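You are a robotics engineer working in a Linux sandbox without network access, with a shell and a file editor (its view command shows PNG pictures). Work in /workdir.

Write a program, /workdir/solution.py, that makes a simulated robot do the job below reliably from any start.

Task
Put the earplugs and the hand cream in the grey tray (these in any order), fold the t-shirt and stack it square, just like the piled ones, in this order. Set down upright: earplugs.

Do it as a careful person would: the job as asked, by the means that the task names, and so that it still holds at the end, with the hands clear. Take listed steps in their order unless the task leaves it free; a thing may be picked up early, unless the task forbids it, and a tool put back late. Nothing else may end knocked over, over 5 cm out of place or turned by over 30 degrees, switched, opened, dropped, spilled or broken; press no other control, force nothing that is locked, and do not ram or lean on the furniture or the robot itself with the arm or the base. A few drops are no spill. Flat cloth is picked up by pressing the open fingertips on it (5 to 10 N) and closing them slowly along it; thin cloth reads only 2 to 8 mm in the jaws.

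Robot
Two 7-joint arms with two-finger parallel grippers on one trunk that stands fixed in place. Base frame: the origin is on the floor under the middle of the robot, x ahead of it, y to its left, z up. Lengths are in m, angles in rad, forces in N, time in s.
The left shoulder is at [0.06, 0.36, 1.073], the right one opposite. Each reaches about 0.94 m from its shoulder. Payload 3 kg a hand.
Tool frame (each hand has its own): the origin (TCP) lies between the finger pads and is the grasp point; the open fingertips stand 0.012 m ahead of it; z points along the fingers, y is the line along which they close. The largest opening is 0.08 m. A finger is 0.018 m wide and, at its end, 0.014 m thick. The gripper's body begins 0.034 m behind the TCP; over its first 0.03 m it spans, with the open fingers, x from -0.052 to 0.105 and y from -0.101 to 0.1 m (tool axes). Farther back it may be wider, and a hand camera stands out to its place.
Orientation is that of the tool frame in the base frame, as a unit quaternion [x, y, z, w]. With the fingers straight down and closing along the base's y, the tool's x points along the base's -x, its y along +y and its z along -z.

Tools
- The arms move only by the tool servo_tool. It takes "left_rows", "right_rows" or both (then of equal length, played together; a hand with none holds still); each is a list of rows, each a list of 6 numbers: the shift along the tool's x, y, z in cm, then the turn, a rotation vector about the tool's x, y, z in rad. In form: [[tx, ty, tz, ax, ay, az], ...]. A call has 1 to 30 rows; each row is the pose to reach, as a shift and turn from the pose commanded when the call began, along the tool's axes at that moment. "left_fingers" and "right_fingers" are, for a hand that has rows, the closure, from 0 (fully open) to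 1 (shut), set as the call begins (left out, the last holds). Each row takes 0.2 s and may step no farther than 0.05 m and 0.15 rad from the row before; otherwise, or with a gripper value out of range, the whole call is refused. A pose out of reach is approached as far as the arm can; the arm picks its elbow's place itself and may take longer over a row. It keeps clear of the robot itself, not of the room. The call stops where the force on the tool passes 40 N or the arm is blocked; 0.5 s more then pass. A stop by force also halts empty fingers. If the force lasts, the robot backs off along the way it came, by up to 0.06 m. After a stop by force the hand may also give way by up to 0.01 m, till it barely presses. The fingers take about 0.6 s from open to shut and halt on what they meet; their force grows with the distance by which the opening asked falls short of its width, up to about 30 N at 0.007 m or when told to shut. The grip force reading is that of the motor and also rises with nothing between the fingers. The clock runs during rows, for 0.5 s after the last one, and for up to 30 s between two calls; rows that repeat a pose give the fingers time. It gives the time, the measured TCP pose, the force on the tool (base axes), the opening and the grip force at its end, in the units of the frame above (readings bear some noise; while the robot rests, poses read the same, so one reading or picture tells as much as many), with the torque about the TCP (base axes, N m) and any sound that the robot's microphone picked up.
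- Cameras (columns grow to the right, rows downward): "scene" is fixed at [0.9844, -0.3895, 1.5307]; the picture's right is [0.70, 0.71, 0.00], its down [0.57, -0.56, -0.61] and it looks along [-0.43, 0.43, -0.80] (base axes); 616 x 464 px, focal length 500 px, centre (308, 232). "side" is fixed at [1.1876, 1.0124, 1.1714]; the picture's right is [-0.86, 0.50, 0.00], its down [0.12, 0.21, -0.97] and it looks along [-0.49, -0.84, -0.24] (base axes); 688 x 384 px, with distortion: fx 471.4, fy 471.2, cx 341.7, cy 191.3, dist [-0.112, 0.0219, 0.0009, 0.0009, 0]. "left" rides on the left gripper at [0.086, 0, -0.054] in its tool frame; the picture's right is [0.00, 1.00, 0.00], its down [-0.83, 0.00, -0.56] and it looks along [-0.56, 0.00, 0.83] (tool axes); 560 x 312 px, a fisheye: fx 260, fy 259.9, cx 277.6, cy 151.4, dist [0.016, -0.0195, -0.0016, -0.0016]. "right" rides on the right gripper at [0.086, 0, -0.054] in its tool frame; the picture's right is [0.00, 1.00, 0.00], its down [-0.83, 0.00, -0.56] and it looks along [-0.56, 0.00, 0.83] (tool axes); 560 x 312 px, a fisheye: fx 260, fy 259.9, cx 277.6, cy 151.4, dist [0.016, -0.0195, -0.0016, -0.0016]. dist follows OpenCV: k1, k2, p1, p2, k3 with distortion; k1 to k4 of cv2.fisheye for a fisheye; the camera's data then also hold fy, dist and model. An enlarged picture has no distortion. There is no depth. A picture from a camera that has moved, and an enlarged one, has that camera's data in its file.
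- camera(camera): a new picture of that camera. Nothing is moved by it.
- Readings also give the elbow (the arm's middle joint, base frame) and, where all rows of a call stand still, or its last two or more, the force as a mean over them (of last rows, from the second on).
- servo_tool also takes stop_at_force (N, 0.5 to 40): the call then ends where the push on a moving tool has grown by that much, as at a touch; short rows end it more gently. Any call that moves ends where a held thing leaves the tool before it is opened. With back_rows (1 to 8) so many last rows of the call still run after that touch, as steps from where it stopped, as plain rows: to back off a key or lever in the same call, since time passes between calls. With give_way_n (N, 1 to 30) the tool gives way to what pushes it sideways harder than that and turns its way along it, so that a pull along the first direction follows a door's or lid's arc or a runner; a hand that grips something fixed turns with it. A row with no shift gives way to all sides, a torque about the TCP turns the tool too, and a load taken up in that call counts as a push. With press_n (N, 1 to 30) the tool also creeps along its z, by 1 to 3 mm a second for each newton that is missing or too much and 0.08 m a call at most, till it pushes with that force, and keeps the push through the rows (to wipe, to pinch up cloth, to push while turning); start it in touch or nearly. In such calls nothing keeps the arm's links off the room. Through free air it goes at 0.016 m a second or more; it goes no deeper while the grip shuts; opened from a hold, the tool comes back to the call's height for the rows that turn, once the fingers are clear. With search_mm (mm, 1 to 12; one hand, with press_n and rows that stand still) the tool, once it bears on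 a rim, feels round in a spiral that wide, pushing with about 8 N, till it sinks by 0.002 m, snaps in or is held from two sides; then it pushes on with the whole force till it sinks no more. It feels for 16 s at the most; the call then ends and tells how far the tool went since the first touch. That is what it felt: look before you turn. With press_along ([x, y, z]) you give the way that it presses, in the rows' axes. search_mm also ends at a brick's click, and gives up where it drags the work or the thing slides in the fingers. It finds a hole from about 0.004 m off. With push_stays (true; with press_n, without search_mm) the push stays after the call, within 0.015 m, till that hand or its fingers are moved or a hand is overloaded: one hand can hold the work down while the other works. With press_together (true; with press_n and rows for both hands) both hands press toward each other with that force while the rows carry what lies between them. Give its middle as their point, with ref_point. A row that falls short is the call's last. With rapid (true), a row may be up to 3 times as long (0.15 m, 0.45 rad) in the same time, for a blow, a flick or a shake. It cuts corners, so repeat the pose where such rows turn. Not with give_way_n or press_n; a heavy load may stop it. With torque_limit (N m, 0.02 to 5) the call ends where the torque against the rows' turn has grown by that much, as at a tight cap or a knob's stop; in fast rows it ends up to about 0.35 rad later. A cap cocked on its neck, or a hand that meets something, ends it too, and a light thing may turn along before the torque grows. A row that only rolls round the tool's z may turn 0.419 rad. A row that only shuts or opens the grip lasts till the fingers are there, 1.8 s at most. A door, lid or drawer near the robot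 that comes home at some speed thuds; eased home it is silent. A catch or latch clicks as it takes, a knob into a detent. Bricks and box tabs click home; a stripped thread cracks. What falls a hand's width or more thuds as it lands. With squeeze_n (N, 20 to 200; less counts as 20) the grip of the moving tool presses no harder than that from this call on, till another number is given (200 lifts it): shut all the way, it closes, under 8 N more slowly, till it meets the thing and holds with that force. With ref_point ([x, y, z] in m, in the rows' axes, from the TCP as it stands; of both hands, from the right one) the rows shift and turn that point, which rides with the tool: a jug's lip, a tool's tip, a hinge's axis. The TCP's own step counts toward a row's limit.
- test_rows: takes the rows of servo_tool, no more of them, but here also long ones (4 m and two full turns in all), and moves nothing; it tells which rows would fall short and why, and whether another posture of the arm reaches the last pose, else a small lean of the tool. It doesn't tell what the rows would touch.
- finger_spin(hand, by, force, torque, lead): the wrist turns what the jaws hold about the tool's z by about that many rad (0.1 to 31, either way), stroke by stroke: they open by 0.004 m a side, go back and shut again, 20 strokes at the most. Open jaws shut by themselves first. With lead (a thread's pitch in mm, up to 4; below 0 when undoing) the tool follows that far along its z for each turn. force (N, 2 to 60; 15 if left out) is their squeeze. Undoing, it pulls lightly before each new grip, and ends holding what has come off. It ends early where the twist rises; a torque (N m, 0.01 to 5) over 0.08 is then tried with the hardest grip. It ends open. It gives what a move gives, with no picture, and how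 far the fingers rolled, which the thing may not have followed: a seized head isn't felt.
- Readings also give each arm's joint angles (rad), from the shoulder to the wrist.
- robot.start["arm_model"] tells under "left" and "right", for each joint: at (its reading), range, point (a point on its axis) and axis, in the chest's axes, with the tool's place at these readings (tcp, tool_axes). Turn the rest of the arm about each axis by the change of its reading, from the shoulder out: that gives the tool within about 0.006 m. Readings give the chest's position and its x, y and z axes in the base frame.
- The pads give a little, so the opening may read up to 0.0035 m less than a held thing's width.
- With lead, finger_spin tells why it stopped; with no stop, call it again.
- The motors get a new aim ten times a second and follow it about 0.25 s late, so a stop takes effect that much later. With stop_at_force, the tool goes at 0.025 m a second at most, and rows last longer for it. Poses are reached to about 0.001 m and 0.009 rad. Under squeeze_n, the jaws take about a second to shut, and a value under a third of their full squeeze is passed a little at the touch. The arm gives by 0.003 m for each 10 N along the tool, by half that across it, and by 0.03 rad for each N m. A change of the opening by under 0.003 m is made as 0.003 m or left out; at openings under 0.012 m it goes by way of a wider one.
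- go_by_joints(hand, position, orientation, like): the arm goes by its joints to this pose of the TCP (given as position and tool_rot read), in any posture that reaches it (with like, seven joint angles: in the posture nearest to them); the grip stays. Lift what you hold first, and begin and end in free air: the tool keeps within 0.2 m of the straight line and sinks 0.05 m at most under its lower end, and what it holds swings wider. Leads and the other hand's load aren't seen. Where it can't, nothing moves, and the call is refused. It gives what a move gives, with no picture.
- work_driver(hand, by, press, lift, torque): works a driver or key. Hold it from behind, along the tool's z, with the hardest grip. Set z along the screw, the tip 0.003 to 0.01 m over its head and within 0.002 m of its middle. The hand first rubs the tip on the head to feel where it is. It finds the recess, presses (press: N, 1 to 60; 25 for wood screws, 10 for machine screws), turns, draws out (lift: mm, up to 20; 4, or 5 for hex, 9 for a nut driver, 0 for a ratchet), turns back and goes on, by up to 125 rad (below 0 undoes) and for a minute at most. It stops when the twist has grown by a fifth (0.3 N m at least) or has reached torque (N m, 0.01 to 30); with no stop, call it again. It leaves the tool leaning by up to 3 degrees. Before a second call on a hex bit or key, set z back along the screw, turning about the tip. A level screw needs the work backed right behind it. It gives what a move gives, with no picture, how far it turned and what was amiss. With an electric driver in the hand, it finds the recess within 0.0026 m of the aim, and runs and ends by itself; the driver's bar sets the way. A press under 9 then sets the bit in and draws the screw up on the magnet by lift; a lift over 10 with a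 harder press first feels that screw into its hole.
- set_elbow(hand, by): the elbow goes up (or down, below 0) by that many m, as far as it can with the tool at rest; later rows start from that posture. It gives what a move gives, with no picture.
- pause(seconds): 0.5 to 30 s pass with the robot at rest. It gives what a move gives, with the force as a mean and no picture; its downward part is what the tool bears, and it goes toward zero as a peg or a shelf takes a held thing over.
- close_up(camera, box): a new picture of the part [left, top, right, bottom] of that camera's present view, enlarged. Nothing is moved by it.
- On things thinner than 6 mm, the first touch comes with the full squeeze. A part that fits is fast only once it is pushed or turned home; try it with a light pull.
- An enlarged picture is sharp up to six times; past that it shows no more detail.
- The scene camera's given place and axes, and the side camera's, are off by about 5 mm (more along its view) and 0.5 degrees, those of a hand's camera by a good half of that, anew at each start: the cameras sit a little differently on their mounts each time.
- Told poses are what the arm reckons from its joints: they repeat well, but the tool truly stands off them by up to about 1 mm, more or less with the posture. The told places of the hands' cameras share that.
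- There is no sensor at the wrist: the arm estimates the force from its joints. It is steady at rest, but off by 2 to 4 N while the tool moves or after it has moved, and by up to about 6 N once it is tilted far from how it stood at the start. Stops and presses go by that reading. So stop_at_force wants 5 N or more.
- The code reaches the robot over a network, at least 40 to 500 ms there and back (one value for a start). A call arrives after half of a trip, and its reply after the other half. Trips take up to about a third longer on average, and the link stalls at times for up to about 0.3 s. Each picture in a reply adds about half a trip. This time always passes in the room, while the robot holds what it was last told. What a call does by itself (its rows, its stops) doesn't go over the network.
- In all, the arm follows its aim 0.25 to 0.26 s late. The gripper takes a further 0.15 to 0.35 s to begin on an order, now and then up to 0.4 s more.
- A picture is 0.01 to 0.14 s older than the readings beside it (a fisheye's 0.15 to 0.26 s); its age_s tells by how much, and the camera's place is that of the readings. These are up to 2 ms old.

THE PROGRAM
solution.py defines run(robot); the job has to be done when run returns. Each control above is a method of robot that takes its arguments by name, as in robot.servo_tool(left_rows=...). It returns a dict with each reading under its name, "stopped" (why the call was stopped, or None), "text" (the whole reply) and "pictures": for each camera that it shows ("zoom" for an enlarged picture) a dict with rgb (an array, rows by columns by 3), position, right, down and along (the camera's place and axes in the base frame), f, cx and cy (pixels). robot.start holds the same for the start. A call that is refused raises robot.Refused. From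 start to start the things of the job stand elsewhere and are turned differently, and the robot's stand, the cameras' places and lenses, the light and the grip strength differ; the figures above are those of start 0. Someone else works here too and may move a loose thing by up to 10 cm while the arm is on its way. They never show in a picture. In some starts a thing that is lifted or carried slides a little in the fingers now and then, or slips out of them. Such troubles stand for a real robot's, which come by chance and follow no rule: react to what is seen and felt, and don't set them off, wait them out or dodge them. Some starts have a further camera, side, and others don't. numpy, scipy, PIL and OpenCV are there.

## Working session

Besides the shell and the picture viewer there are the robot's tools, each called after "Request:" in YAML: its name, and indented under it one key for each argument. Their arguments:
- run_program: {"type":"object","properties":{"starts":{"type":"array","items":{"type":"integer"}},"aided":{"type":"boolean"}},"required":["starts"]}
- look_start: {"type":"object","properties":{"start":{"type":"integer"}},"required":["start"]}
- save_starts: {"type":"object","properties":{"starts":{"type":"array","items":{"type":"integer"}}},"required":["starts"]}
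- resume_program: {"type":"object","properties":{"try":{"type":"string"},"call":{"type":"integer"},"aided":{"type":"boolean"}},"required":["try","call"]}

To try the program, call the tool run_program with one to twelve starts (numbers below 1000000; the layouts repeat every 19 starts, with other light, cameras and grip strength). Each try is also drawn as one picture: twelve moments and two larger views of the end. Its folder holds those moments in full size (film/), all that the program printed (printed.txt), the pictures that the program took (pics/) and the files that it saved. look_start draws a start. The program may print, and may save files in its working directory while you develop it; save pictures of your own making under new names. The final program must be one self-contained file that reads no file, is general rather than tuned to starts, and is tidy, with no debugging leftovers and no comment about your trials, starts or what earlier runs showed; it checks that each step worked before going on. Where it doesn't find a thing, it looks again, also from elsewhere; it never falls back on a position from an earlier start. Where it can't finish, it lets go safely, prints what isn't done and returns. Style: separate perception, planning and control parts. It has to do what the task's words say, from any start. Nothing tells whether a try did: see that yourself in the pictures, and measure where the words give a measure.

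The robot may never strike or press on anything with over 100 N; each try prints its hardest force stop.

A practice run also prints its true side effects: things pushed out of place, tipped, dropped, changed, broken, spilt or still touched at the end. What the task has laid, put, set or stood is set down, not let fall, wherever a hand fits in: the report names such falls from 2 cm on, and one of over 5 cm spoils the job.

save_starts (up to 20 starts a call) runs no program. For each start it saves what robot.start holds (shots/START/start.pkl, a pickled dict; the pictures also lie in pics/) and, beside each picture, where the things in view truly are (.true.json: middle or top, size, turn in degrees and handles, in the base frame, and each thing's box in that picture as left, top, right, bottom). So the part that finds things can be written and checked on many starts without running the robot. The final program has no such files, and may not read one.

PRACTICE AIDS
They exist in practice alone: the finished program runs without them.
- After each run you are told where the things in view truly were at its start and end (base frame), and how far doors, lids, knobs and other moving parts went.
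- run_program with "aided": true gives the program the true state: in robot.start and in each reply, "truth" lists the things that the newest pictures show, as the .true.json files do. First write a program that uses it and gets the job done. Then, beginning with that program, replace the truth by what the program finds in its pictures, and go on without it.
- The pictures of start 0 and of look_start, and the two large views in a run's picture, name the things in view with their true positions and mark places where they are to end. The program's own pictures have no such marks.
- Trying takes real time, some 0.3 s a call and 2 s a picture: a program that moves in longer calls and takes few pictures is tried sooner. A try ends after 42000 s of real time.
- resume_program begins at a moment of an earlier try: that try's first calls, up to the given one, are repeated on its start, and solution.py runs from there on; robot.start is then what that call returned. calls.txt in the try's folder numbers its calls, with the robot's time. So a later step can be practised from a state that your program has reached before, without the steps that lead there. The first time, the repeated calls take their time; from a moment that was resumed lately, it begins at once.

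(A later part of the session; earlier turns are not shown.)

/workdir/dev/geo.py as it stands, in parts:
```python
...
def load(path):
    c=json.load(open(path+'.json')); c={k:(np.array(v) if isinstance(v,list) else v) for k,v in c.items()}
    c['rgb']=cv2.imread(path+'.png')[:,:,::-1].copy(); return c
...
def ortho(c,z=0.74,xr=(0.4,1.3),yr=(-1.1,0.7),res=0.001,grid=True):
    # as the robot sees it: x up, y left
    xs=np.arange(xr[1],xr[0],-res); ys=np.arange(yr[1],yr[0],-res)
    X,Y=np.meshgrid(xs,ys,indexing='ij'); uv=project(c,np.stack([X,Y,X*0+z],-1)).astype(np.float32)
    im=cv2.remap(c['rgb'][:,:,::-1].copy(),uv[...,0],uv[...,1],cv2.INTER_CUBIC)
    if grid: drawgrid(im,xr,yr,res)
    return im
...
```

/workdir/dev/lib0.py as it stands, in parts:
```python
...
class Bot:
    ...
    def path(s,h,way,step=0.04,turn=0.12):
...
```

```bash
cd /workdir; ls dev runs | head -100; cat dev/lib0.py
```

```text
dev:
dry.py
dry2.py
e1.py
e10.py
e11.py
e12.py
e13.py
e2.py
e3.py
e4.py
e5.py
e6.py
e7.py
e8.py
e9.py
geo.py
lib0.py
m.py
mm.py
mock.py
o.py
p.sh

runs:
002_start3
003_start3
004_start3
005_start3
006_start3
007_start3
008_start3
009_start3
010_start3
010_start4
011_start3
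011_start6
011_start9
012_start3
013_start3
014_start3
015_start3
016_start0
016_start1
016_start10
016_start11
016_start2
016_start3
016_start4
016_start5
016_start6
016_start7
016_start8
016_start9
017_start12
017_start13
017_start14
017_start15
017_start16
017_start17
017_start18
018_start0
018_start1
018_start3
018_start4
018_start5
018_start6
import numpy as np, cv2, time
from scipy.spatial.transform import Rotation as Rot, Slerp
TABLE=0.74
SH={'left':np.array([0.06,0.36,1.073]),'right':np.array([0.06,-0.36,1.073])}
DOWN=np.array([[-1.,0,0],[0,1,0],[0,0,-1]])
def rz(a): return Rot.from_euler('z',a).as_matrix()
def ori(yaw=0.,tilt=0.,toward=None):
    """yaw deg of the hand about the vertical; fingers lean by tilt deg toward azimuth `toward` (default: yaw)"""
    t=np.radians(yaw if toward is None else toward)
    ax=np.array([np.sin(t),-np.cos(t),0])
    return Rot.from_rotvec(ax*np.radians(tilt)).as_matrix()@rz(np.radians(yaw))@DOWN
def LOG(*a):
    with open('log.txt','a') as f: print(*a,file=f)
class Bot:
    def __init__(s,robot):
        s.r=robot; s.last=robot.start; s.cmd={}; s.n=0; s.tag=''
        for h in SH: s.sync(h)
    def meas(s,h): return np.array(s.last[h+'_position'],float),Rot.from_quat(s.last[h+'_tool_rot']).as_matrix()
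    def sync(s,h): s.cmd[h]=s.meas(h)
    def log(s,tag,rep):
        s.n+=1; f=lambda v,n=3:','.join(f'{x:.{n}f}' for x in v)
        o=f"[{s.n}] {tag} t={rep.get('time_s')} w={time.time()%100000:.0f}"
        for h in SH:
            if h+'_position' in rep: o+=f" | {h[0]} {f(rep[h+'_position'])} F{f(rep[h+'_ft_force'],0)} o{rep[h+'_opening']*1000:.1f} g{rep[h+'_grip_force']:.0f}"
        if rep.get('stopped'): o+=' STOP '+str(rep['stopped'])[:90]
        for t in rep.get('truth') or []:
            if 'neck' in t and not(tag.startswith(('cam','zoom')) and s.tag.startswith(('cam','zoom'))): o+=f"\n      T hem {f(t['own_corners'][0])} {f(t['own_corners'][1])} cuff {f(t['own_corners'][2])} {f(t['own_corners'][3])} neck {f(t['neck'])} top {t['top_z']} open {t['lies_open']}"
        s.tag=tag; LOG(o)
    def path(s,h,way,step=0.04,turn=0.12):
        p,R=s.cmd[h]; out=[]
        for q,Q in way:
            q=p if q is None else np.array(q,float); Q=R if Q is None else Q
            rv=Rot.from_matrix(R.T@Q).as_rotvec()
            n=max(1,int(np.ceil(max(np.linalg.norm(q-p)/step,np.linalg.norm(rv)/turn))))
            out+=[(p+(q-p)*k/n,R@Rot.from_rotvec(rv*k/n).as_matrix()) for k in range(1,n+1)]
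            p,R=q,Q
        return out
    def play(s,tracks,fingers=None,tag='move',**kw):
        n=max(len(t) for t in tracks.values())
        tracks={h:t+[t[-1]]*(n-len(t)) for h,t in tracks.items()}
        for i in range(0,n,30):
            a=dict(kw)
            for h,t in tracks.items():
                p,R=s.cmd[h]
                a[h+'_rows']=[[float(v) for v in np.r_[100*R.T@(q-p),Rot.from_matrix(R.T@Q).as_rotvec()]] for q,Q in t[i:i+30]]
                if fingers and h in fingers: a[h+'_fingers']=float(fingers[h])
            rep=s.r.servo_tool(**a); s.last=rep; s.log(tag,rep)
            for h,t in tracks.items():
                s.cmd[h]=t[i:i+30][-1]
                p,R=s.meas(h); e=np.linalg.norm(p-s.cmd[h][0]); ea=Rot.from_matrix(R.T@s.cmd[h][1]).magnitude()
                if rep['stopped'] or 'press_n' in kw or e>0.012 or ea>0.06:
                    if 'press_n' not in kw and not rep['stopped']: LOG(f'   {h} off by {e:.4f} {ea:.3f}', rep[h+'_joint angles'],rep['text'].split('chest axes')[-1].split('\n',1)[-1][:300])
                    if e>0.03 and not rep['stopped']: raise RuntimeError('fell short')
                    s.sync(h)
            if rep['stopped']: break
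        return rep
    def go(s,h,*way,f=None,step=0.04,turn=0.12,**kw):
        return s.play({h:s.path(h,way,step,turn)},None if f is None else {h:f},**kw)
    def go2(s,*way,step=0.04,turn=0.12,fingers=None,**kw):
        cur=dict(s.cmd); tr={h:[] for h in SH}
        for w in way:
            n=1; seg={}
            for h,(q,Q) in zip(('left','right'),w):
                p,R=cur[h]; q=p if q is None else np.array(q,float); Q=R if Q is None else Q
                rv=Rot.from_matrix(R.T@Q).as_rotvec(); seg[h]=(p,R,q,rv); cur[h]=(q,Q)
                n=max(n,int(np.ceil(max(np.linalg.norm(q-p)/step,np.linalg.norm(rv)/turn))))
            for h,(p,R,q,rv) in seg.items():
                tr[h]+=[(p+(q-p)*k/n,R@Rot.from_rotvec(rv*k/n).as_matrix()) for k in range(1,n+1)]
        return s.play(tr,fingers,**kw)
    def grip(s,h,f,n=3,**kw): return s.play({h:[s.cmd[h]]*n},{h:f},tag=f'grip{f}',**kw)
    def cam(s,c):
        rep=s.r.camera(camera=c); s.log('cam '+c,rep); return rep['pictures'][c]
    def zoom(s,c,box):
        rep=s.r.close_up(camera=c,box=[int(v) for v in box]); s.log('zoom '+c,rep); return rep['pictures']['zoom']
def thing(rep,name):
    return [t for t in rep['truth'] if t['name']==name and 'centre' in t][0]
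def radial(h,p):
    d=np.array(p[:2])-SH[h][:2]; return np.degrees(np.arctan2(d[1],d[0]))
def pinch(b,h,p,R,opening=0.05,press=7,z0=0.80,tip=0.012):
    f=1-opening/0.08
    b.go(h,((p[0],p[1],z0),R),f=f)
    b.go(h,((p[0],p[1],TABLE),None),stop_at_force=6,step=0.01)
    R=b.cmd[h][1]
    along=[float(v) for v in R.T@np.array([0,0,-1.])]
    r=b.grip(h,f,n=3,press_n=press,press_along=along)
    r=b.grip(h,1,n=6,press_n=press,press_along=along,squeeze_n=200)
    return r
def project(c,P):
    P=np.asarray(P,float); d=P-c['position']
    x=d@c['right']; y=d@c['down']; z=d@c['along']
    fy=c.get('fy',c['f']); m=c.get('model')
    if m=='fisheye':
        r=np.hypot(x,y)+1e-12; t=np.arctan2(r,z); k=c['dist']
        td=t*(1+k[0]*t**2+k[1]*t**4+k[2]*t**6+k[3]*t**8); u,v=x/r*td,y/r*td
    else: u,v=x/z,y/z
    return np.stack([c['cx']+c['f']*u,c['cy']+fy*v],-1)
def zoomat(b,cam,pic,P,half):
    u,v=project(pic,P); h,w=pic['rgb'].shape[:2]
    u=np.clip(u,half,w-half); v=np.clip(v,half,h-half)
    return b.zoom(cam,[u-half,v-half,u+half,v+half])
def tcp_h(R):
    t=np.arccos(np.clip(-R[2,2],-1,1)); return 0.012*np.cos(t)+0.009*np.sin(t)
def pinch2(b,spec,press=7,above=0.05,thick=0.004):
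    """spec: hand -> (xy, R, opening); xy is where the fingertips meet the table"""
    tr={}; fi={}
    for h,(p,R,o) in spec.items():
        P=np.array([p[0],p[1],TABLE+thick+tcp_h(R)]); P[:2]-=0.012*R[:2,2]
        tr[h]=b.path(h,[(P+[0,0,above],R)],0.048,0.14); fi[h]=1-o/0.08; spec[h]=(P,R,o)
    n=max(len(t) for t in tr.values())
    for h,(P,R,o) in spec.items():
        tr[h]=tr[h]+[tr[h][-1]]*(n-len(tr[h]))+[(P+[0,0,above*k],R) for k in (0.4,0.1,0)]
    b.play(tr,fi,tag='approach')
    b.play({h:[b.cmd[h]]*3 for h in spec},None,tag='press',press_n=press)
    return b.play({h:[b.cmd[h]]*3 for h in spec},{h:1 for h in spec},tag='close',press_n=press)
def seg2(b,keys):
    """keys: list of (rows, (pl,Rl),(pr,Rr))"""
    cur=dict(b.cmd); tr={h:[] for h in SH}
    for n,*w in keys:
        for h,(q,Q) in zip(('left','right'),w):
            p,R=cur[h]; q=p if q is None else np.array(q,float); Q=R if Q is None else Q
            rv=Rot.from_matrix(R.T@Q).as_rotvec(); cur[h]=(q,Q)
            tr[h]+=[(p+(q-p)*k/n,R@Rot.from_rotvec(rv*k/n).as_matrix()) for k in range(1,n+1)]
    return tr
def wrist_dist(h,p,tilt):
    d=np.array(p,float)-SH[h]; r=np.hypot(d[0],d[1]); t=np.radians(tilt)
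    return np.hypot(r-0.2104*np.sin(t)-0.088*np.cos(t), d[2]+0.2104*np.cos(t)-0.088*np.sin(t))
def need_tilt(h,p,lo=0,lim=0.69):
    ts=np.arange(lo,100,1.); w=wrist_dist(h,p,ts); ok=np.nonzero(w<=lim)[0]
    if w.min()>0.716: print('   UNREACHABLE',h,np.round(p,3),round(w.min(),3))
    return ts[ok[0]] if len(ok) else ts[np.argmin(np.abs(w-w.min()-0.002)+(ts>ts[np.argmin(w)]))]
def auto(h,p,yaw=None,lo=0,lim=0.69):
    a=radial(h,p); return ori(a if yaw is None else yaw,need_tilt(h,p,lo,lim),a)
def ease(n,kind):
    s=np.arange(1,n+1)/n
    return {'l':s,'s':0.5-0.5*np.cos(np.pi*s),'i':1-np.cos(np.pi*s/2),'o':np.sin(np.pi*s/2)}[kind]
def keys2(b,keys):
    """keys: (rows, kind, {hand:(p,R)})"""
    hs=list(keys[0][2]); cur=dict(b.cmd); tr={h:[] for h in hs}
    for n,kind,w in keys:
        for h in hs:
            q,Q=w[h]; p,R=cur[h]; q=p if q is None else np.array(q,float); Q=R if Q is None else Q
            rv=Rot.from_matrix(R.T@Q).as_rotvec(); cur[h]=(q,Q)
            tr[h]+=[(p+(q-p)*s,R@Rot.from_rotvec(rv*s).as_matrix()) for s in ease(n,kind)]
    return tr
def fly(b,keys,fingers=None,**kw):
    tr=keys2(b,keys); fast=False
    for h,t in tr.items():
        t=[b.cmd[h]]+t
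        for (p,R),(q,Q) in zip(t,t[1:]):
            fast|=np.linalg.norm(q-p)>0.0495 or Rot.from_matrix(R.T@Q).magnitude()>0.148
    if fast: kw['rapid']=True
    return b.play(tr,fingers,**kw)
def bar(x,z,w,c,lo=0,yl=None,yr=None):
    l,r=(x,c+w,z),(x,c-w,z)
    return {'left':(l,auto('left',l,yl,lo)),'right':(r,auto('right',r,yr,lo))}
def truth(b,cam='scene'):
    rep=b.r.camera(camera=cam); b.log('cam '+cam,rep); return thing(rep,'work t-shirt')
def release(b,hands,opening=0.03,up=0.07):
    return fly(b,[(3,'l',{h:(None,None) for h in hands}),(2,'l',{h:(b.cmd[h][0]+[0,0,up],None) for h in hands})],{h:1-opening/0.08 for h in hands},tag='release')
def tryno():
    import os
    return int(os.path.basename(os.getcwd())[:3])
def startno():
    import os
    return int(os.getcwd().split('start')[-1]) if 'start' in os.getcwd() else int(os.environ.get('ST',3))
RES=0.002; X1=1.25; Y1=0.65
GX,GY=np.meshgrid(np.arange(X1,0.45,-RES),np.arange(Y1,-1.0,-RES),indexing='ij')
def topview(c,z):
    P=np.stack([GX,GY,GX*0+z],-1); uv=project(c,P).astype(np.float32); h,w=c['rgb'].shape[:2]
    ok=(uv[...,0]>1)&(uv[...,0]<w-2)&(uv[...,1]>1)&(uv[...,1]<h-2)&((P-c['position'])@c['along']>0.05)
    return cv2.remap(np.ascontiguousarray(c['rgb']),uv[...,0],uv[...,1],cv2.INTER_LINEAR).astype(np.float32),ok
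def bluemask(c,z):
    im,ok=topview(c,z); t=ok&(GX>0.56)&(GX<1.1); v=im[t]; v=v[v.sum(1)>np.percentile(v.sum(1),60)]; w=np.median(v,0)
    n=(im+3)/w; m=((n[...,2]>1.45*n[...,0])&ok&(GX>0.535)).astype(np.uint8)
    return cv2.morphologyEx(m,cv2.MORPH_OPEN,np.ones((3,3),np.uint8))
def outlines(m):
    cs=cv2.findContours(m,cv2.RETR_EXTERNAL,cv2.CHAIN_APPROX_NONE)[0]
    return [np.c_[X1-c[:,0,1]*RES,Y1-c[:,0,0]*RES] for c in sorted(cs,key=cv2.contourArea,reverse=True) if cv2.contourArea(c)*RES**2>0.01]
def rect(P,az0):
    (cx,cy),(w,h),a=cv2.minAreaRect(P.astype(np.float32)); a=(a-az0+45)%90-45+az0
    u=np.array([np.cos(np.radians(a)),np.sin(np.radians(a))]); v=np.array([-u[1],u[0]])
    return np.array([cx,cy]),a,np.ptp(P@u),np.ptp(P@v)
def unit(a): return np.array([np.cos(np.radians(a)),np.sin(np.radians(a))])
def pinchn(b,spec,press=7,above=0.04,thick=0.004,floor=TABLE):
    tr={}; fi={}; sp={}
    for h,(p,R,o) in spec.items():
        P=np.array([p[0],p[1],floor+thick+tcp_h(R)]); P[:2]-=0.012*R[:2,2]
        tr[h]=b.path(h,[(P+[0,0,above],R)],0.048,0.14); fi[h]=1-o/0.08; sp[h]=(P,R,o)
    n=max(len(t) for t in tr.values())
    for h,(P,R,o) in sp.items():
        tr[h]=tr[h]+[tr[h][-1]]*(n-len(tr[h]))+[(P+[0,0,k],R) for k in (0.016,0.005,0)]
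    b.play(tr,fi,tag='approach')
    still=lambda n:{h:[b.cmd[h]]*n for h in spec}
    r=b.play(still(3),None,tag='press',press_n=press)
    if min(r[h+'_ft_force'][2] for h in spec)<3.5: b.play(still(3),None,tag='press',press_n=press)
    r=b.play(still(1),{h:1 for h in spec},tag='close',press_n=press)
    weak=[h for h in spec if r[h+'_grip_force']<14]
    if weak and startno()%2: r=b.play({h:[b.cmd[h]] for h in weak},{h:1 for h in weak},tag='reclose')
    return r
def jars(b):
    b.go2((((0.58,0.12,1.1),ori(0)),((0.62,-0.64,1.2),ori(0))),step=0.048,fingers={'left':0,'right':0})
    pile=[rect(P,0) for P in outlines(bluemask(b.cam('right'),0.775))]; pile=min(pile,key=lambda r:r[0][1]); LOG('pile',pile)
    s=b.r.camera(camera='left'); sy=thing(s,'work t-shirt')['centre'][1]
    tr=thing(s,'grey tray'); c=np.array(tr['centre']); a=(tr['yaw']+180)%180-90; ax=np.r_[unit(a),0]
    for name,off,yaw,zg,w in(('hand cream',0.03,a+90 if a<0 else a-90,0.762,0.052),('earplugs',-0.042,a,0.778,0.045)):
        p=np.array(thing(s,name)['centre']); R=ori(yaw)
        b.go('left',((p[0],p[1],0.88),R),f=0,step=0.048)
        for k in range(3):
            try: q=np.array(thing(b.r.camera(camera='left'),name)['centre'])
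            except IndexError: q=np.array(thing(b.r.camera(camera='scene'),name)['centre'])
            moved=np.linalg.norm(q-p)>0.004; p=q
            if moved: LOG('moved',name,q); b.go('left',((p[0],p[1],0.88),R))
            else: break
        b.go('left',((p[0],p[1],zg+0.035),R)); b.go('left',((p[0],p[1],zg),R),stop_at_force=8,step=0.01)
        b.grip('left',1-(w-0.005)/0.08,n=1)
        q=c+ax*off
        b.go('left',((p[0],p[1],0.85),R),((q[0],q[1],0.85),R),((q[0],q[1],zg+0.012),R))
        b.go('left',((q[0],q[1],zg),R),stop_at_force=5,step=0.005)
        b.grip('left',1-(w+0.01)/0.08,n=1)
        b.go('left',((q[0],q[1],0.88),R))
    return pile,sy,c[1]-0.05*np.cos(np.radians(a))-0.085*abs(np.sin(np.radians(a)))
def tilted(h,p,yaw,lo=0,lim=0.70): return (p,auto(h,p,yaw,lo,lim))
```

```bash
cd /workdir; cat dev/e12.py; echo ------; cat dev/e13.py; echo -----; cat dev/mock.py; cat dev/dry2.py; cat dev/dry.py
```

```text
def run(robot):
    b=Bot(robot); V=[3,0,4,1,6,5].index(startno())
    pile,sy,ty=jars(b); d=sy+0.291
    py=pile[0][1]+0.135+0.17*abs(np.sin(np.radians(pile[1]))); cw=(py+ty)/2; LOG('gap',py,ty)
    # cuffs
    b.play({'left':b.path('left',[((0.55,0.1+d,0.95),ori(-32,12))],0.048)},{'left':0.5})
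    pinchn(b,{'right':((0.672,-0.328+d),ori(-12,0),0.04)},thick=0.008,above=0.06)
    b.go('right',((0.68,-0.38+d,0.85),ori(-12,30,toward=80)),step=0.048)
    pinchn(b,{'left':((0.622,-0.232+d),ori(-32,12),0.04)})
    c=min(cw-0.02,-0.15)
    b.go2((((0.62,-0.12+d,1.0),ori(-35,30)),((0.66,-0.42+d,1.0),ori(10,30))),
          (((0.62,c+0.26,1.25),ori(-25,45)),((0.62,c-0.26,1.25),ori(0,45))),
          (((0.56,c+0.35,1.40),ori(-20,55)),((0.56,c-0.35,1.40),ori(-5,55))),step=0.048)
    b.cam('scene')
    w=0.35; zt=(1.03,1.0,1.06)[V%3]
    fly(b,[(3,'l',bar(0.49,1.33,w,c,45)),(5,'l',bar(0.49,1.10,w,c,30)),(8,'l',bar(0.82,0.96,w,c,30)),(3,'l',bar(0.86,zt,w,c,40)),(6,'l',bar(0.85,0.80,0.30,c,25))])
    fly(b,[(1,'l',{h:(None,None) for h in SH}),(2,'l',{h:(b.cmd[h][0]+[0,0,0.09],None) for h in SH}),(6,'s',{'left':((0.56,c+0.2,1.1),ori(0,0)),'right':((0.56,c-0.2,1.1),ori(0,0))})],{'left':0,'right':0})
    b.cam('right'); t=truth(b,'left')
    # hem
    K=sorted([np.array(k[:2]) for k in t['own_corners'][:2]],key=lambda k:-k[1]); u=(K[0]-K[1])/np.linalg.norm(K[0]-K[1]); n=np.array([u[1],-u[0]]); a=np.degrees(np.arctan2(n[1],n[0]))
    L=K[0]-u*0.10+n*0.012; R=K[1]+u*(0.025 if V<4 else 0.10)+n*0.012
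    pinchn(b,{'left':(L,ori(a,0),0.04),'right':(R,ori(a,0),0.04)})
    w=np.linalg.norm(L-R)/2-0.012; c2=c+0.13-w
    B=lambda x,z,lo:bar(x,z,w,c2,lo,0,0)
    fly(b,[(6,'i',B(0.68,1.1,20)),(6,'o',B(0.66,1.47,50)),(2,'l',B(0.66,1.47,50))])
    b.cam('scene')
    fly(b,[(4,'s',B(0.77,1.42,55)),(5,'l',B(0.56,1.12,30)),(6,'o',B(0.42,1.02,10))] if V%2 else [(2,'s',B(0.60,1.45,50)),(3,'s',B(0.77,1.41,55)),(4,'l',B(0.62,1.15,35)),(7,'o',B(0.42,1.02,10))])
    b.cam('scene')
    fly(b,[(1,'l',{'right':(None,None)}),(2,'l',{'right':(b.cmd['right'][0]+[0,-0.03,0.06],None)}),(6,'s',{'right':((0.70,c-0.05,1.1),ori(0,0))})],{'right':0})
    t=truth(b,'right'); N=np.array(t['neck'][:2]); S=N+[-0.022,0.13]
    tl=need_tilt('right',[*S,0.756],0,0.70); pinchn(b,{'right':(S,ori(0,tl*1.15),0.04)})
    # side hang
    w=0.292; c=cw+0.005
    B=lambda x,z,lo=0:bar(x,z,w,c,lo,-90,-90)
    fly(b,[(6,'i',{'left':tilted('left',(0.45,c+0.2,1.2),-35),'right':tilted('right',(0.8,c-0.1,1.1),-35)}),(7,'o',B(0.76,1.33,30)),(3,'s',B(0.82,1.29,30))])
    b.cam('scene'); b.cam('left')
    zr=(1.01,0.99,1.03)[V%3]
    fly(b,[(12,'s',B(0.555,zr)),(12,'s',B(0.835,0.772))])
    b.cam('scene'); b.cam('left')
    fly(b,[(1,'l',{h:(None,None) for h in SH}),(2,'l',{h:(b.cmd[h][0]+[0,0,0.08],None) for h in SH})],{'left':0.6,'right':0.6})
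    fly(b,[(9,'s',{'left':((0.5,0.3,1.1),ori(-30,0)),'right':((0.6,c,1.2),ori(0,0))})],{'left':0,'right':0})
    b.cam('scene'); m=bluemask(b.cam('right'),0.75); m[GY<py+0.005]=0
    cen,a,ln,wd=rect(outlines(m)[0],90); LOG('strip',cen,a,ln,wd)
    N=np.array(thing(b.last if 0 else b.r.camera(camera='right'),'work t-shirt')['neck'][:2]); u=unit(a); M=cen+u*((N-cen)@u+0.335)
    pinchn(b,{'right':(M,ori(a-90,0),(0.04,0.06)[V%2])},thick=0.012)
    pc,pa,pl,pw=pile; u=unit(pa); near=pc-u*pl/2
    P=lambda s,z,lo=0:{'right':tilted('right',(*(near+u*s),z),pa+90,lo)}
    fly(b,[(12,'s',{'right':tilted('right',(*M,1.17),a-90)})])
    b.cam('scene')
    fly(b,[(14,'s',P(-0.02,1.2)),(3,'l',P(-0.02,1.2))])
    b.cam('scene')
    fly(b,[(3,'s',P(0.21,1.17,25)),(3,'l',P(0.12,0.96,25)),(5,'o',{'right':((*(near+u*0.0),0.81),ori(pa+90,30,pa))})])
    b.cam('scene')
    fly(b,[(1,'l',{'right':(None,None)}),(2,'l',{'right':(b.cmd['right'][0]+[-0.04,0,0.06],None)})],{'right':0.6})
    fly(b,[(12,'s',{'right':((0.62,pc[1],1.2),ori(0,0))})],{'right':0})
    b.cam('scene'); b.cam('right')
------
def run(robot):
    b=Bot(robot); ym=-0.235
    fly(b,[(5,'i',{'right':((0.7,ym,1.0),ori(90,0))}),(5,'o',{'right':((0.80,ym,0.86),ori(179,0))})],{'right':0.4})
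    r=b.r.set_elbow(hand='right',by=-0.12); b.last=r; b.log('elbow',r); LOG(r['right_elbow'],r['right_joint angles'])
    pinchn(b,{'right':((0.808,ym),ori(180,0),0.045)},thick=0.01)
    LOG(b.last['right_elbow'],b.last['right_joint angles'])
    pinchn(b,{'left':((0.64,ym),ori(0,17),0.045)},thick=0.01)
    LOG(b.last['right_elbow'],b.last['right_joint angles'])
    b.cam('scene')
    fly(b,[(10,'s',{'left':((0.60,ym+0.02,1.12),ori(-20,25)),'right':((0.765,ym-0.03,1.12),ori(160,20,80))})])
    b.cam('scene')
    fly(b,[(6,'i',{'left':((0.66,-0.2,1.14),ori(-50,35,-50)),'right':((0.78,-0.32,1.14),ori(130,25,40))}),
           (6,'o',{'left':((0.76,-0.2,1.13),ori(-90,60,-40)),'right':((0.76,-0.37,1.13),ori(90,25,40))})])
    b.cam('scene'); b.cam('side')
    fly(b,[(3,'s',{'left':((0.77,-0.2,1.07),ori(-90,60,-40)),'right':((0.77,-0.37,1.07),ori(90,25,40))}),
           (10,'s',{'left':((0.56,-0.25,0.79),ori(-90,25,-50)),'right':((0.56,-0.42,0.79),ori(90,20,30))})])
    b.cam('scene')
    fly(b,[(1,'l',{h:(None,None) for h in SH}),(2,'l',{h:(b.cmd[h][0]+[-0.03,0,0.07],None) for h in SH})],{'left':0.6,'right':0.6})
    fly(b,[(10,'s',{'left':((0.5,0.2,1.1),ori(-30,0)),'right':((0.55,-0.36,1.15),ori(0,0))})],{'left':0,'right':0})
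    b.cam('scene'); b.cam('right')
-----
"""Kinematic dry run: follows rows with a numeric IK, flags reach, row limits and low gripper bodies."""
import numpy as np, pickle, sys, runpy
from scipy.spatial.transform import Rotation as Rot
class Refused(Exception): pass
class Kin:
    def __init__(s,m):
        s.at=np.array(m['at']); s.pt=np.array(m['point'])+[0,0,1.073]; s.ax=np.array(m['axis']); s.ax/=np.linalg.norm(s.ax,axis=1)[:,None]
        s.tcp=np.array(m['tcp'])+[0,0,1.073]; s.R=np.array(m['tool_axes']).T; s.rng=np.array(m['range'])
    def fk(s,q):
        R=np.eye(3); t=np.zeros(3); P=[]; A=[]
        for i in range(7):
            P.append(R@s.pt[i]+t); A.append(R@s.ax[i])
            Q=Rot.from_rotvec(s.ax[i]*(q[i]-s.at[i])).as_matrix()
            t=R@(s.pt[i]-Q@s.pt[i])+t; R=R@Q
        p=R@s.tcp+t; P=np.array(P); A=np.array(A)
        return p,R@s.R,np.vstack([np.cross(A,p-P).T,A.T]),P
    def ik(s,q,p,R):
        q=q.copy()
        for it in range(60):
            a,B,J,_=s.fk(q); e=np.r_[p-a,0.3*Rot.from_matrix(R@B.T).as_rotvec()]; J=J*np.r_[1,1,1,.3,.3,.3][:,None]
            if np.abs(e).max()<2e-4 and it>5: break
            if it<5:
                nv=np.linalg.svd(J)[2][-1]; mid=s.rng.mean(1); g=(q-mid)/(s.rng[:,1]-s.rng[:,0])**2*np.r_[3,1,8,1,1,1,1]; q=q-nv*np.clip(nv@g,-0.02,0.02)
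            for _ in range(3):
                dq=J.T@np.linalg.solve(J@J.T+1e-4*np.eye(6),e)
                bad=((q+dq<s.rng[:,0])|(q+dq>s.rng[:,1]))&(np.abs(J).sum(0)>0)
                if not bad.any(): break
                J=J*~bad
            q=np.clip(q+dq*min(1,0.3/max(np.abs(dq).max(),1e-9)),s.rng[:,0],s.rng[:,1])
        a,B,_,_=s.fk(q)
        return q,np.linalg.norm(p-a),Rot.from_matrix(R@B.T).magnitude()
BODY=np.array([[x,y,z] for x,ys in((-0.03,(-.1,.1)),(0.03,(-.1,.1)),(-0.052,(-.02,.02)),(0.105,(-.02,.02))) for y in ys for z in(-0.034,-0.064)])
class Mock:
    Refused=Refused
    def __init__(s,start=3,poses=None,truth=None,verbose=True):
        s.start=pickle.load(open(f'/workdir/shots/{start}/start.pkl','rb')); s.truth=truth; s.t=0; s.n=0; s.verbose=verbose
        s.k={h:Kin(s.start['arm_model'][h]) for h in('left','right')}; s.q={h:s.k[h].at.copy() for h in s.k}
        s.pose={h:s.k[h].fk(s.q[h])[:2] for h in s.k}; s.open={h:0.08 for h in s.k}
        for h,(p,R) in (poses or {}).items():
            p0,R0=s.pose[h]; rv=Rot.from_matrix(R0.T@R).as_rotvec()
            for k in np.linspace(0,1,20): s.q[h]=s.k[h].ik(s.q[h],p0+(np.array(p)-p0)*k,R0@Rot.from_rotvec(rv*k).as_matrix())[0]
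            s.pose[h]=(np.array(p,float),R)
        s.start=dict(s.start,**{k:v for k,v in s.reply().items() if k!='pictures'}); s.pics=s.start['pictures']
    def reply(s):
        r={'stopped':None,'text':'time_s','time_s':round(s.t,1),'pictures':{},'truth':s.truth}
        for h,(p,R) in s.pose.items():
            r.update({h+'_position':list(np.round(p,4)),h+'_tool_rot':list(Rot.from_matrix(R).as_quat()),h+'_ft_force':[0,0,0],h+'_opening':s.open[h],h+'_grip_force':30,h+'_joint angles':list(np.round(s.q[h],3))})
        return r
    def servo_tool(s,**a):
        s.n+=1; k=3 if a.get('rapid') else 1; n=max(len(a.get(h+'_rows',[])) for h in s.k); base=dict(s.pose); warn={}
        assert 1<=n<=30
        for i in range(n):
            for h in s.k:
                if h+'_rows' not in a: continue
                r=np.array(a[h+'_rows'][i]); p0,R0=base[h]; p=p0+R0@r[:3]/100; R=R0@Rot.from_rotvec(r[3:]).as_matrix()
                d=np.linalg.norm(p-s.pose[h][0]); an=Rot.from_matrix(s.pose[h][1].T@R).magnitude()
                if d>0.05*k or an>0.15*k: raise Refused(f'call {s.n} {h} row {i+1} step {d:.3f} {an:.3f}')
                q,e,ea=s.k[h].ik(s.q[h],p,R)
                if e>0.002 or ea>0.01: warn[h+' short']=f'row {i+1} {np.round(p,3)} by {e:.3f} {ea:.3f} q={np.round(q,2)}'
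                elif np.abs(q-s.q[h]).max()>0.42: warn[h+' fast']=f'row {i+1} dq={np.round(q-s.q[h],2)}'
                elif np.minimum(q-s.k[h].rng[:,0],s.k[h].rng[:,1]-q).min()<0.05: warn[h+' limit']=f'row {i+1} q={np.round(q,2)}'
                B=p+BODY@R.T; B=B[B[:,0]>0.54]
                if len(B) and B[:,2].min()<0.755: warn[h+' low']=f'row {i+1} {np.round(B[B[:,2].argmin()],3)}'
                s.q[h]=q; s.pose[h]=(p,R)
            Bl,Br=[np.vstack([s.pose[h][0]+BODY@s.pose[h][1].T,s.k[h].fk(s.q[h])[3][4:]]) for h in s.k]
            d=np.linalg.norm(Bl[:,None]-Br[None],axis=2).min()
            if d<0.09: warn['close']=f'row {i+1} {d:.3f}'
        for h in s.k:
            if h+'_fingers' in a: s.open[h]=max(0.08*(1-a[h+'_fingers']),0.0035)
        s.t+=0.2*n+0.7
        for w,v in warn.items(): print(f'MOCK call {s.n}: {w}: {v}')
        return s.reply()
    def camera(s,camera): return dict(s.reply(),pictures={camera:s.pics[camera]})
    def close_up(s,camera,box): return dict(s.reply(),pictures={'zoom':s.pics[camera]})
    def pause(s,seconds): s.t+=seconds; return s.reply()
import sys,json,glob,os; sys.path.insert(0,'/workdir/dev')
import mock,runpy,numpy as np,geo
os.chdir('/tmp'); open('log.txt','w')
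S=runpy.run_path('/workdir/solution.py'); ori=S['ori']
m=mock.Mock(3,poses=eval(sys.argv[1])); m.set_elbow=lambda **k:dict(m.reply(),right_elbow=0); rp=m.reply; m.reply=lambda:dict(rp(),right_elbow=0)
S['run'](m); print('t',round(m.t,1))
import sys,json,glob,os; sys.path.insert(0,'/workdir/dev')
import mock,runpy,numpy as np,geo
os.chdir('/tmp'); open('log.txt','w')
for st in map(int,sys.argv[1:]):
    tr=[]; os.environ['ST']=str(st)
    for f in glob.glob(f'/workdir/shots/{st}/pics/*.true.json'): tr+=json.load(open(f))['things']
    for t in tr:
        if 'neck' in t: c=min(t['centre'][1]+0.04,-0.15); t['own_corners']=[[0.59,c+0.23,0.74],[0.59,c-0.23,0.74]]+t['own_corners'][2:]; t['neck']=[0.84,c,0.74]
    m=mock.Mock(st,truth=tr); m.start['truth']=tr
    m.pics=dict(m.pics,right=geo.load(sorted(glob.glob(f'/workdir/runs/01[67]_start{st}/pics/*_right.png'))[1][:-4]))
    try: runpy.run_path('/workdir/solution.py')['run'](m)
    except Exception as e:
        import traceback; print(traceback.format_exc()[-400:])
    print(st,'t',round(m.t,1))
```

View /workdir/start0/pics/000_scene.png

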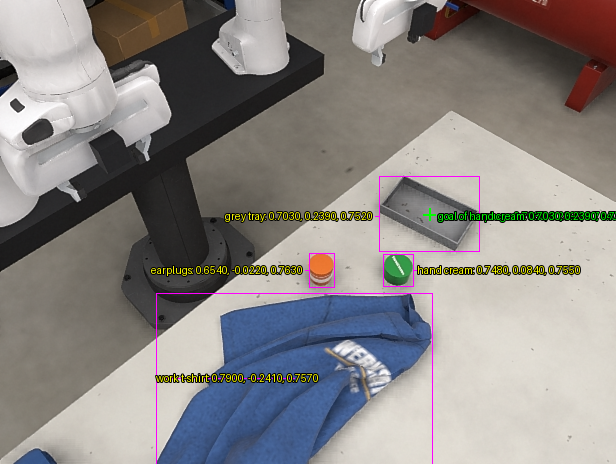

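```bash
cd /workdir; cat dev/mm.py; cat dev/o.py; cat dev/geo.py; cat dev/p.sh; ls runs/018_start3 runs/018_start3/pics; tail -30 runs/018_start3/calls.txt; python3 -c "
import json,glob
for f in sorted(glob.glob('shots/3/pics/*scene*.true.json')): print(json.dumps(json.load(open(f)))[:5000])"
```

```text
#!/usr/bin/env python3
# mm.py run starts(comma) glob [a:b] : one row per start
import sys,glob,cv2,numpy as np,os
W=int(os.environ.get('W',300)); rows=[]; C=int(os.environ.get('C',99))
for s in sys.argv[2].split(','):
    fs=[f for f in sorted(glob.glob(f'/workdir/runs/{sys.argv[1]}_start{s}/{sys.argv[3] if "/" in sys.argv[3] else "pics/*"+sys.argv[3]+"*"}.png')) if '/000_' not in f]
    if len(sys.argv)>4: fs=eval(f'fs[{sys.argv[4]}]') if ':' in sys.argv[4] else [fs[int(k)] for k in sys.argv[4].split(',') if int(k)<len(fs)]
    ims=[]
    for f in fs:
        i=cv2.imread(f); i=cv2.resize(i,(W,int(i.shape[0]*W/i.shape[1])),interpolation=cv2.INTER_AREA if i.shape[1]>W else cv2.INTER_CUBIC)
        for col,t in(((0,0,0),3),((0,255,255),1)): cv2.putText(i,s+':'+os.path.basename(f)[:-4],(4,14),0,0.5,col,t)
        ims.append(i)
    rows+=[ims[k:k+C] for k in range(0,len(ims),C)]
n=max(map(len,rows)); out=[]
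for r in rows:
    h=max(i.shape[0] for i in r); row=np.zeros((h,W*n,3),np.uint8)
    for j,i in enumerate(r): row[:i.shape[0],j*W:(j+1)*W]=i
    out.append(row)
cv2.imwrite('/workdir/v/m.png',np.vstack(out)); print(np.vstack(out).shape)
#!/usr/bin/env python3
# o.py run pic[,z] ... : top-down views
import sys,os; sys.path.insert(0,'/workdir/dev')
from geo import *
xr=eval(os.environ.get('X','0.45,1.1')); yr=eval(os.environ.get('Y','-0.9,0.25')); res=float(os.environ.get('R',0.001))
ims=[ortho(pic(sys.argv[1],a.split(',')[0]),z=float((a+',0.742').split(',')[1]),xr=xr,yr=yr,res=res) for a in sys.argv[2:]]
cv2.imwrite('/workdir/v/o.png',np.hstack(ims) if os.environ.get('H') else np.vstack(ims))
import numpy as np, cv2, json, pickle
def load(path):
    c=json.load(open(path+'.json')); c={k:(np.array(v) if isinstance(v,list) else v) for k,v in c.items()}
    c['rgb']=cv2.imread(path+'.png')[:,:,::-1].copy(); return c
def project(c,P):
    P=np.asarray(P,float); d=P-c['position']
    x=d@c['right']; y=d@c['down']; z=d@c['along']
    fy=c.get('fy',c['f']); m=c.get('model')
    if m=='fisheye':
        r=np.hypot(x,y)+1e-12; t=np.arctan2(r,z); k=c['dist']
        td=t*(1+k[0]*t**2+k[1]*t**4+k[2]*t**6+k[3]*t**8)
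        u,v=x/r*td,y/r*td; u=np.where(t<1.25,u,1e3)
    else:
        u,v=x/z,y/z
        if m=='radial':
            k1,k2,p1,p2,k3=c['dist']; r2=u*u+v*v; s=1+k1*r2+k2*r2**2+k3*r2**3
            u,v=u*s+2*p1*u*v+p2*(r2+2*u*u), v*s+p1*(r2+2*v*v)+2*p2*u*v
            u=np.where(r2<1.5,u,1e3)
        u=np.where(z>0,u,1e3)
    return np.stack([c['cx']+c['f']*u,c['cy']+fy*v],-1)
def rays(c,uv):
    uv=np.asarray(uv,float); u=(uv[...,0]-c['cx'])/c['f']; v=(uv[...,1]-c['cy'])/c.get('fy',c['f']); m=c.get('model')
    if m=='fisheye':
        td=np.hypot(u,v)+1e-12; t=td.copy(); k=c['dist']
        for _ in range(20): t=td/(1+k[0]*t**2+k[1]*t**4+k[2]*t**6+k[3]*t**8)
        x,y,z=u/td*np.sin(t),v/td*np.sin(t),np.cos(t)
    else:
        x,y=u.copy(),v.copy()
        if m=='radial':
            k1,k2,p1,p2,k3=c['dist']
            for _ in range(20):
                r2=x*x+y*y; s=1+k1*r2+k2*r2**2+k3*r2**3
                x,y=(u-2*p1*x*y-p2*(r2+2*x*x))/s,(v-p1*(r2+2*y*y)-2*p2*x*y)/s
        z=np.ones_like(x)
    d=x[...,None]*c['right']+y[...,None]*c['down']+z[...,None]*c['along']
    return d/np.linalg.norm(d,axis=-1,keepdims=True)
def onplane(c,uv,z):
    d=rays(c,uv); return c['position']+d*((z-c['position'][2])/d[...,2])[...,None]
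def ortho(c,z=0.74,xr=(0.4,1.3),yr=(-1.1,0.7),res=0.001,grid=True):
    # as the robot sees it: x up, y left
    xs=np.arange(xr[1],xr[0],-res); ys=np.arange(yr[1],yr[0],-res)
    X,Y=np.meshgrid(xs,ys,indexing='ij'); uv=project(c,np.stack([X,Y,X*0+z],-1)).astype(np.float32)
    im=cv2.remap(c['rgb'][:,:,::-1].copy(),uv[...,0],uv[...,1],cv2.INTER_CUBIC)
    if grid: drawgrid(im,xr,yr,res)
    return im
def drawgrid(im,xr,yr,res):
    for x in np.arange(np.ceil(xr[0]*10)/10,xr[1],0.1):
        r=int(round((xr[1]-x)/res)); im[r:r+1,::4]=(0,0,255); cv2.putText(im,f'{x:.1f}',(2,r-2),0,0.45,(0,0,255),1)
    for y in np.arange(np.ceil(yr[0]*10)/10,yr[1],0.1):
        r=int(round((yr[1]-y)/res)); im[::4,r:r+1]=(0,0,255); cv2.putText(im,f'{y:.1f}',(r+2,12),0,0.45,(0,0,255),1)
import glob
def pic(run,n): return load(glob.glob(f'/workdir/runs/{run}_*/pics/{n}*.png')[0][:-4])
def tri(obs):
    A=np.zeros((3,3)); b=np.zeros(3)
    for c,uv in obs:
        d=rays(c,uv); M=np.eye(3)-np.outer(d,d); A+=M; b+=M@c['position']
    return np.linalg.solve(A,b)
#!/bin/bash
d=$(ls -d /workdir/runs/$1_*); cat $(find $d -name log.txt) | cut -c1-${2:-200}; tail -3 $d/printed.txt
runs/018_start3:
calls.txt
film
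film.png
log.txt
pics
printed.txt
solution.py

runs/018_start3/pics:
000_left.json
000_left.png
000_right.json
000_right.png
000_scene.json
000_scene.png
000_side.json
000_side.png
002_right.json
002_right.png
003_left.json
003_left.png
005_left.json
005_left.png
017_left.json
017_left.png
040_scene.json
040_scene.png
044_right.json
044_right.png
045_left.json
045_left.png
053_scene.json
053_scene.png
055_scene.json
055_scene.png
057_right.json
057_right.png
064_scene.json
064_scene.png
065_left.json
065_left.png
068_scene.json
068_scene.png
069_left.json
069_left.png
072_scene.json
072_scene.png
073_right.json
073_right.png
074_right.json
074_right.png
080_scene.json
080_scene.png
082_scene.json
082_scene.png
084_scene.json
084_scene.png
087_scene.json
087_scene.png
088_right.json
088_right.png
44 82.6 s camera
45 85.8 s servo_tool
46 85.8 s camera
47 88.8 s servo_tool
48 90.0 s servo_tool
49 92.3 s servo_tool
50 96.1 s servo_tool
51 96.1 s camera
52 96.2 s camera
53 101.6 s servo_tool
54 101.6 s camera
55 101.7 s camera
56 103.6 s servo_tool
57 106.0 s servo_tool
58 106.0 s camera
59 106.1 s camera
60 106.2 s camera
61 109.2 s servo_tool
62 110.4 s servo_tool
63 111.5 s servo_tool
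64 114.5 s servo_tool
65 114.5 s camera
66 118.5 s servo_tool
67 118.5 s camera
68 121.4 s servo_tool
69 121.4 s camera
70 123.1 s servo_tool
71 126.1 s servo_tool
72 126.1 s camera
73 126.2 s camera
{"time_s": 0.0, "things": [{"name": "earplugs", "centre": [0.603, -0.047, 0.763], "size": [0.045, 0.045, 0.047], "yaw": -114.0, "tilt": 0, "foot_top_z": [0.74, 0.787], "box": [317, 237, 340, 268]}, {"name": "grey tray", "top": [0.799, 0.187, 0.744], "size": [0.088, 0.158], "yaw": -117.0}, {"name": "hand cream", "centre": [0.71, 0.01, 0.755], "size": [0.052, 0.052, 0.03], "yaw": 18.0, "tilt": 0, "foot_top_z": [0.74, 0.77], "box": [281, 284, 309, 316]}, {"name": "work t-shirt", "centre": [0.79, -0.291, 0.757], "corners": [[0.93, -0.49, 0.742], [0.865, -0.019, 0.749], [0.688, -0.095, 0.741], [0.742, -0.522, 0.749]], "top_z": 0.814, "own_corners": [[0.758, -0.438, 0.742], [0.78, -0.432, 0.741], [0.596, -0.231, 0.741], [0.687, -0.324, 0.746]], "lies_open": 0.32, "neck": [0.854, -0.038, 0.746], "box": [106, 144, 289, 328]}, {"name": "grey tray", "centre": [0.799, 0.187, 0.752], "size": [0.1, 0.17, 0.025], "yaw": -117.0, "tilt": 0, "foot_top_z": [0.74, 0.765], "box": [244, 371, 355, 444]}]}
```

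```bash
cd /workdir; X=0.45,1.1 Y=-1.0,0.25 python3 - <<'E'
import sys; sys.path.insert(0,'dev')
from geo import *
a=ortho(load('runs/018_start3/pics/002_right'),z=0.779,xr=(0.45,1.1),yr=(-1.0,0.25))
b=ortho(load('runs/018_start3/pics/073_right'),z=0.745,xr=(0.45,1.1),yr=(-1.0,0.25))
cv2.imwrite('v/o.png',np.vstack([a,b]))
E
```

```text
(no output)
```

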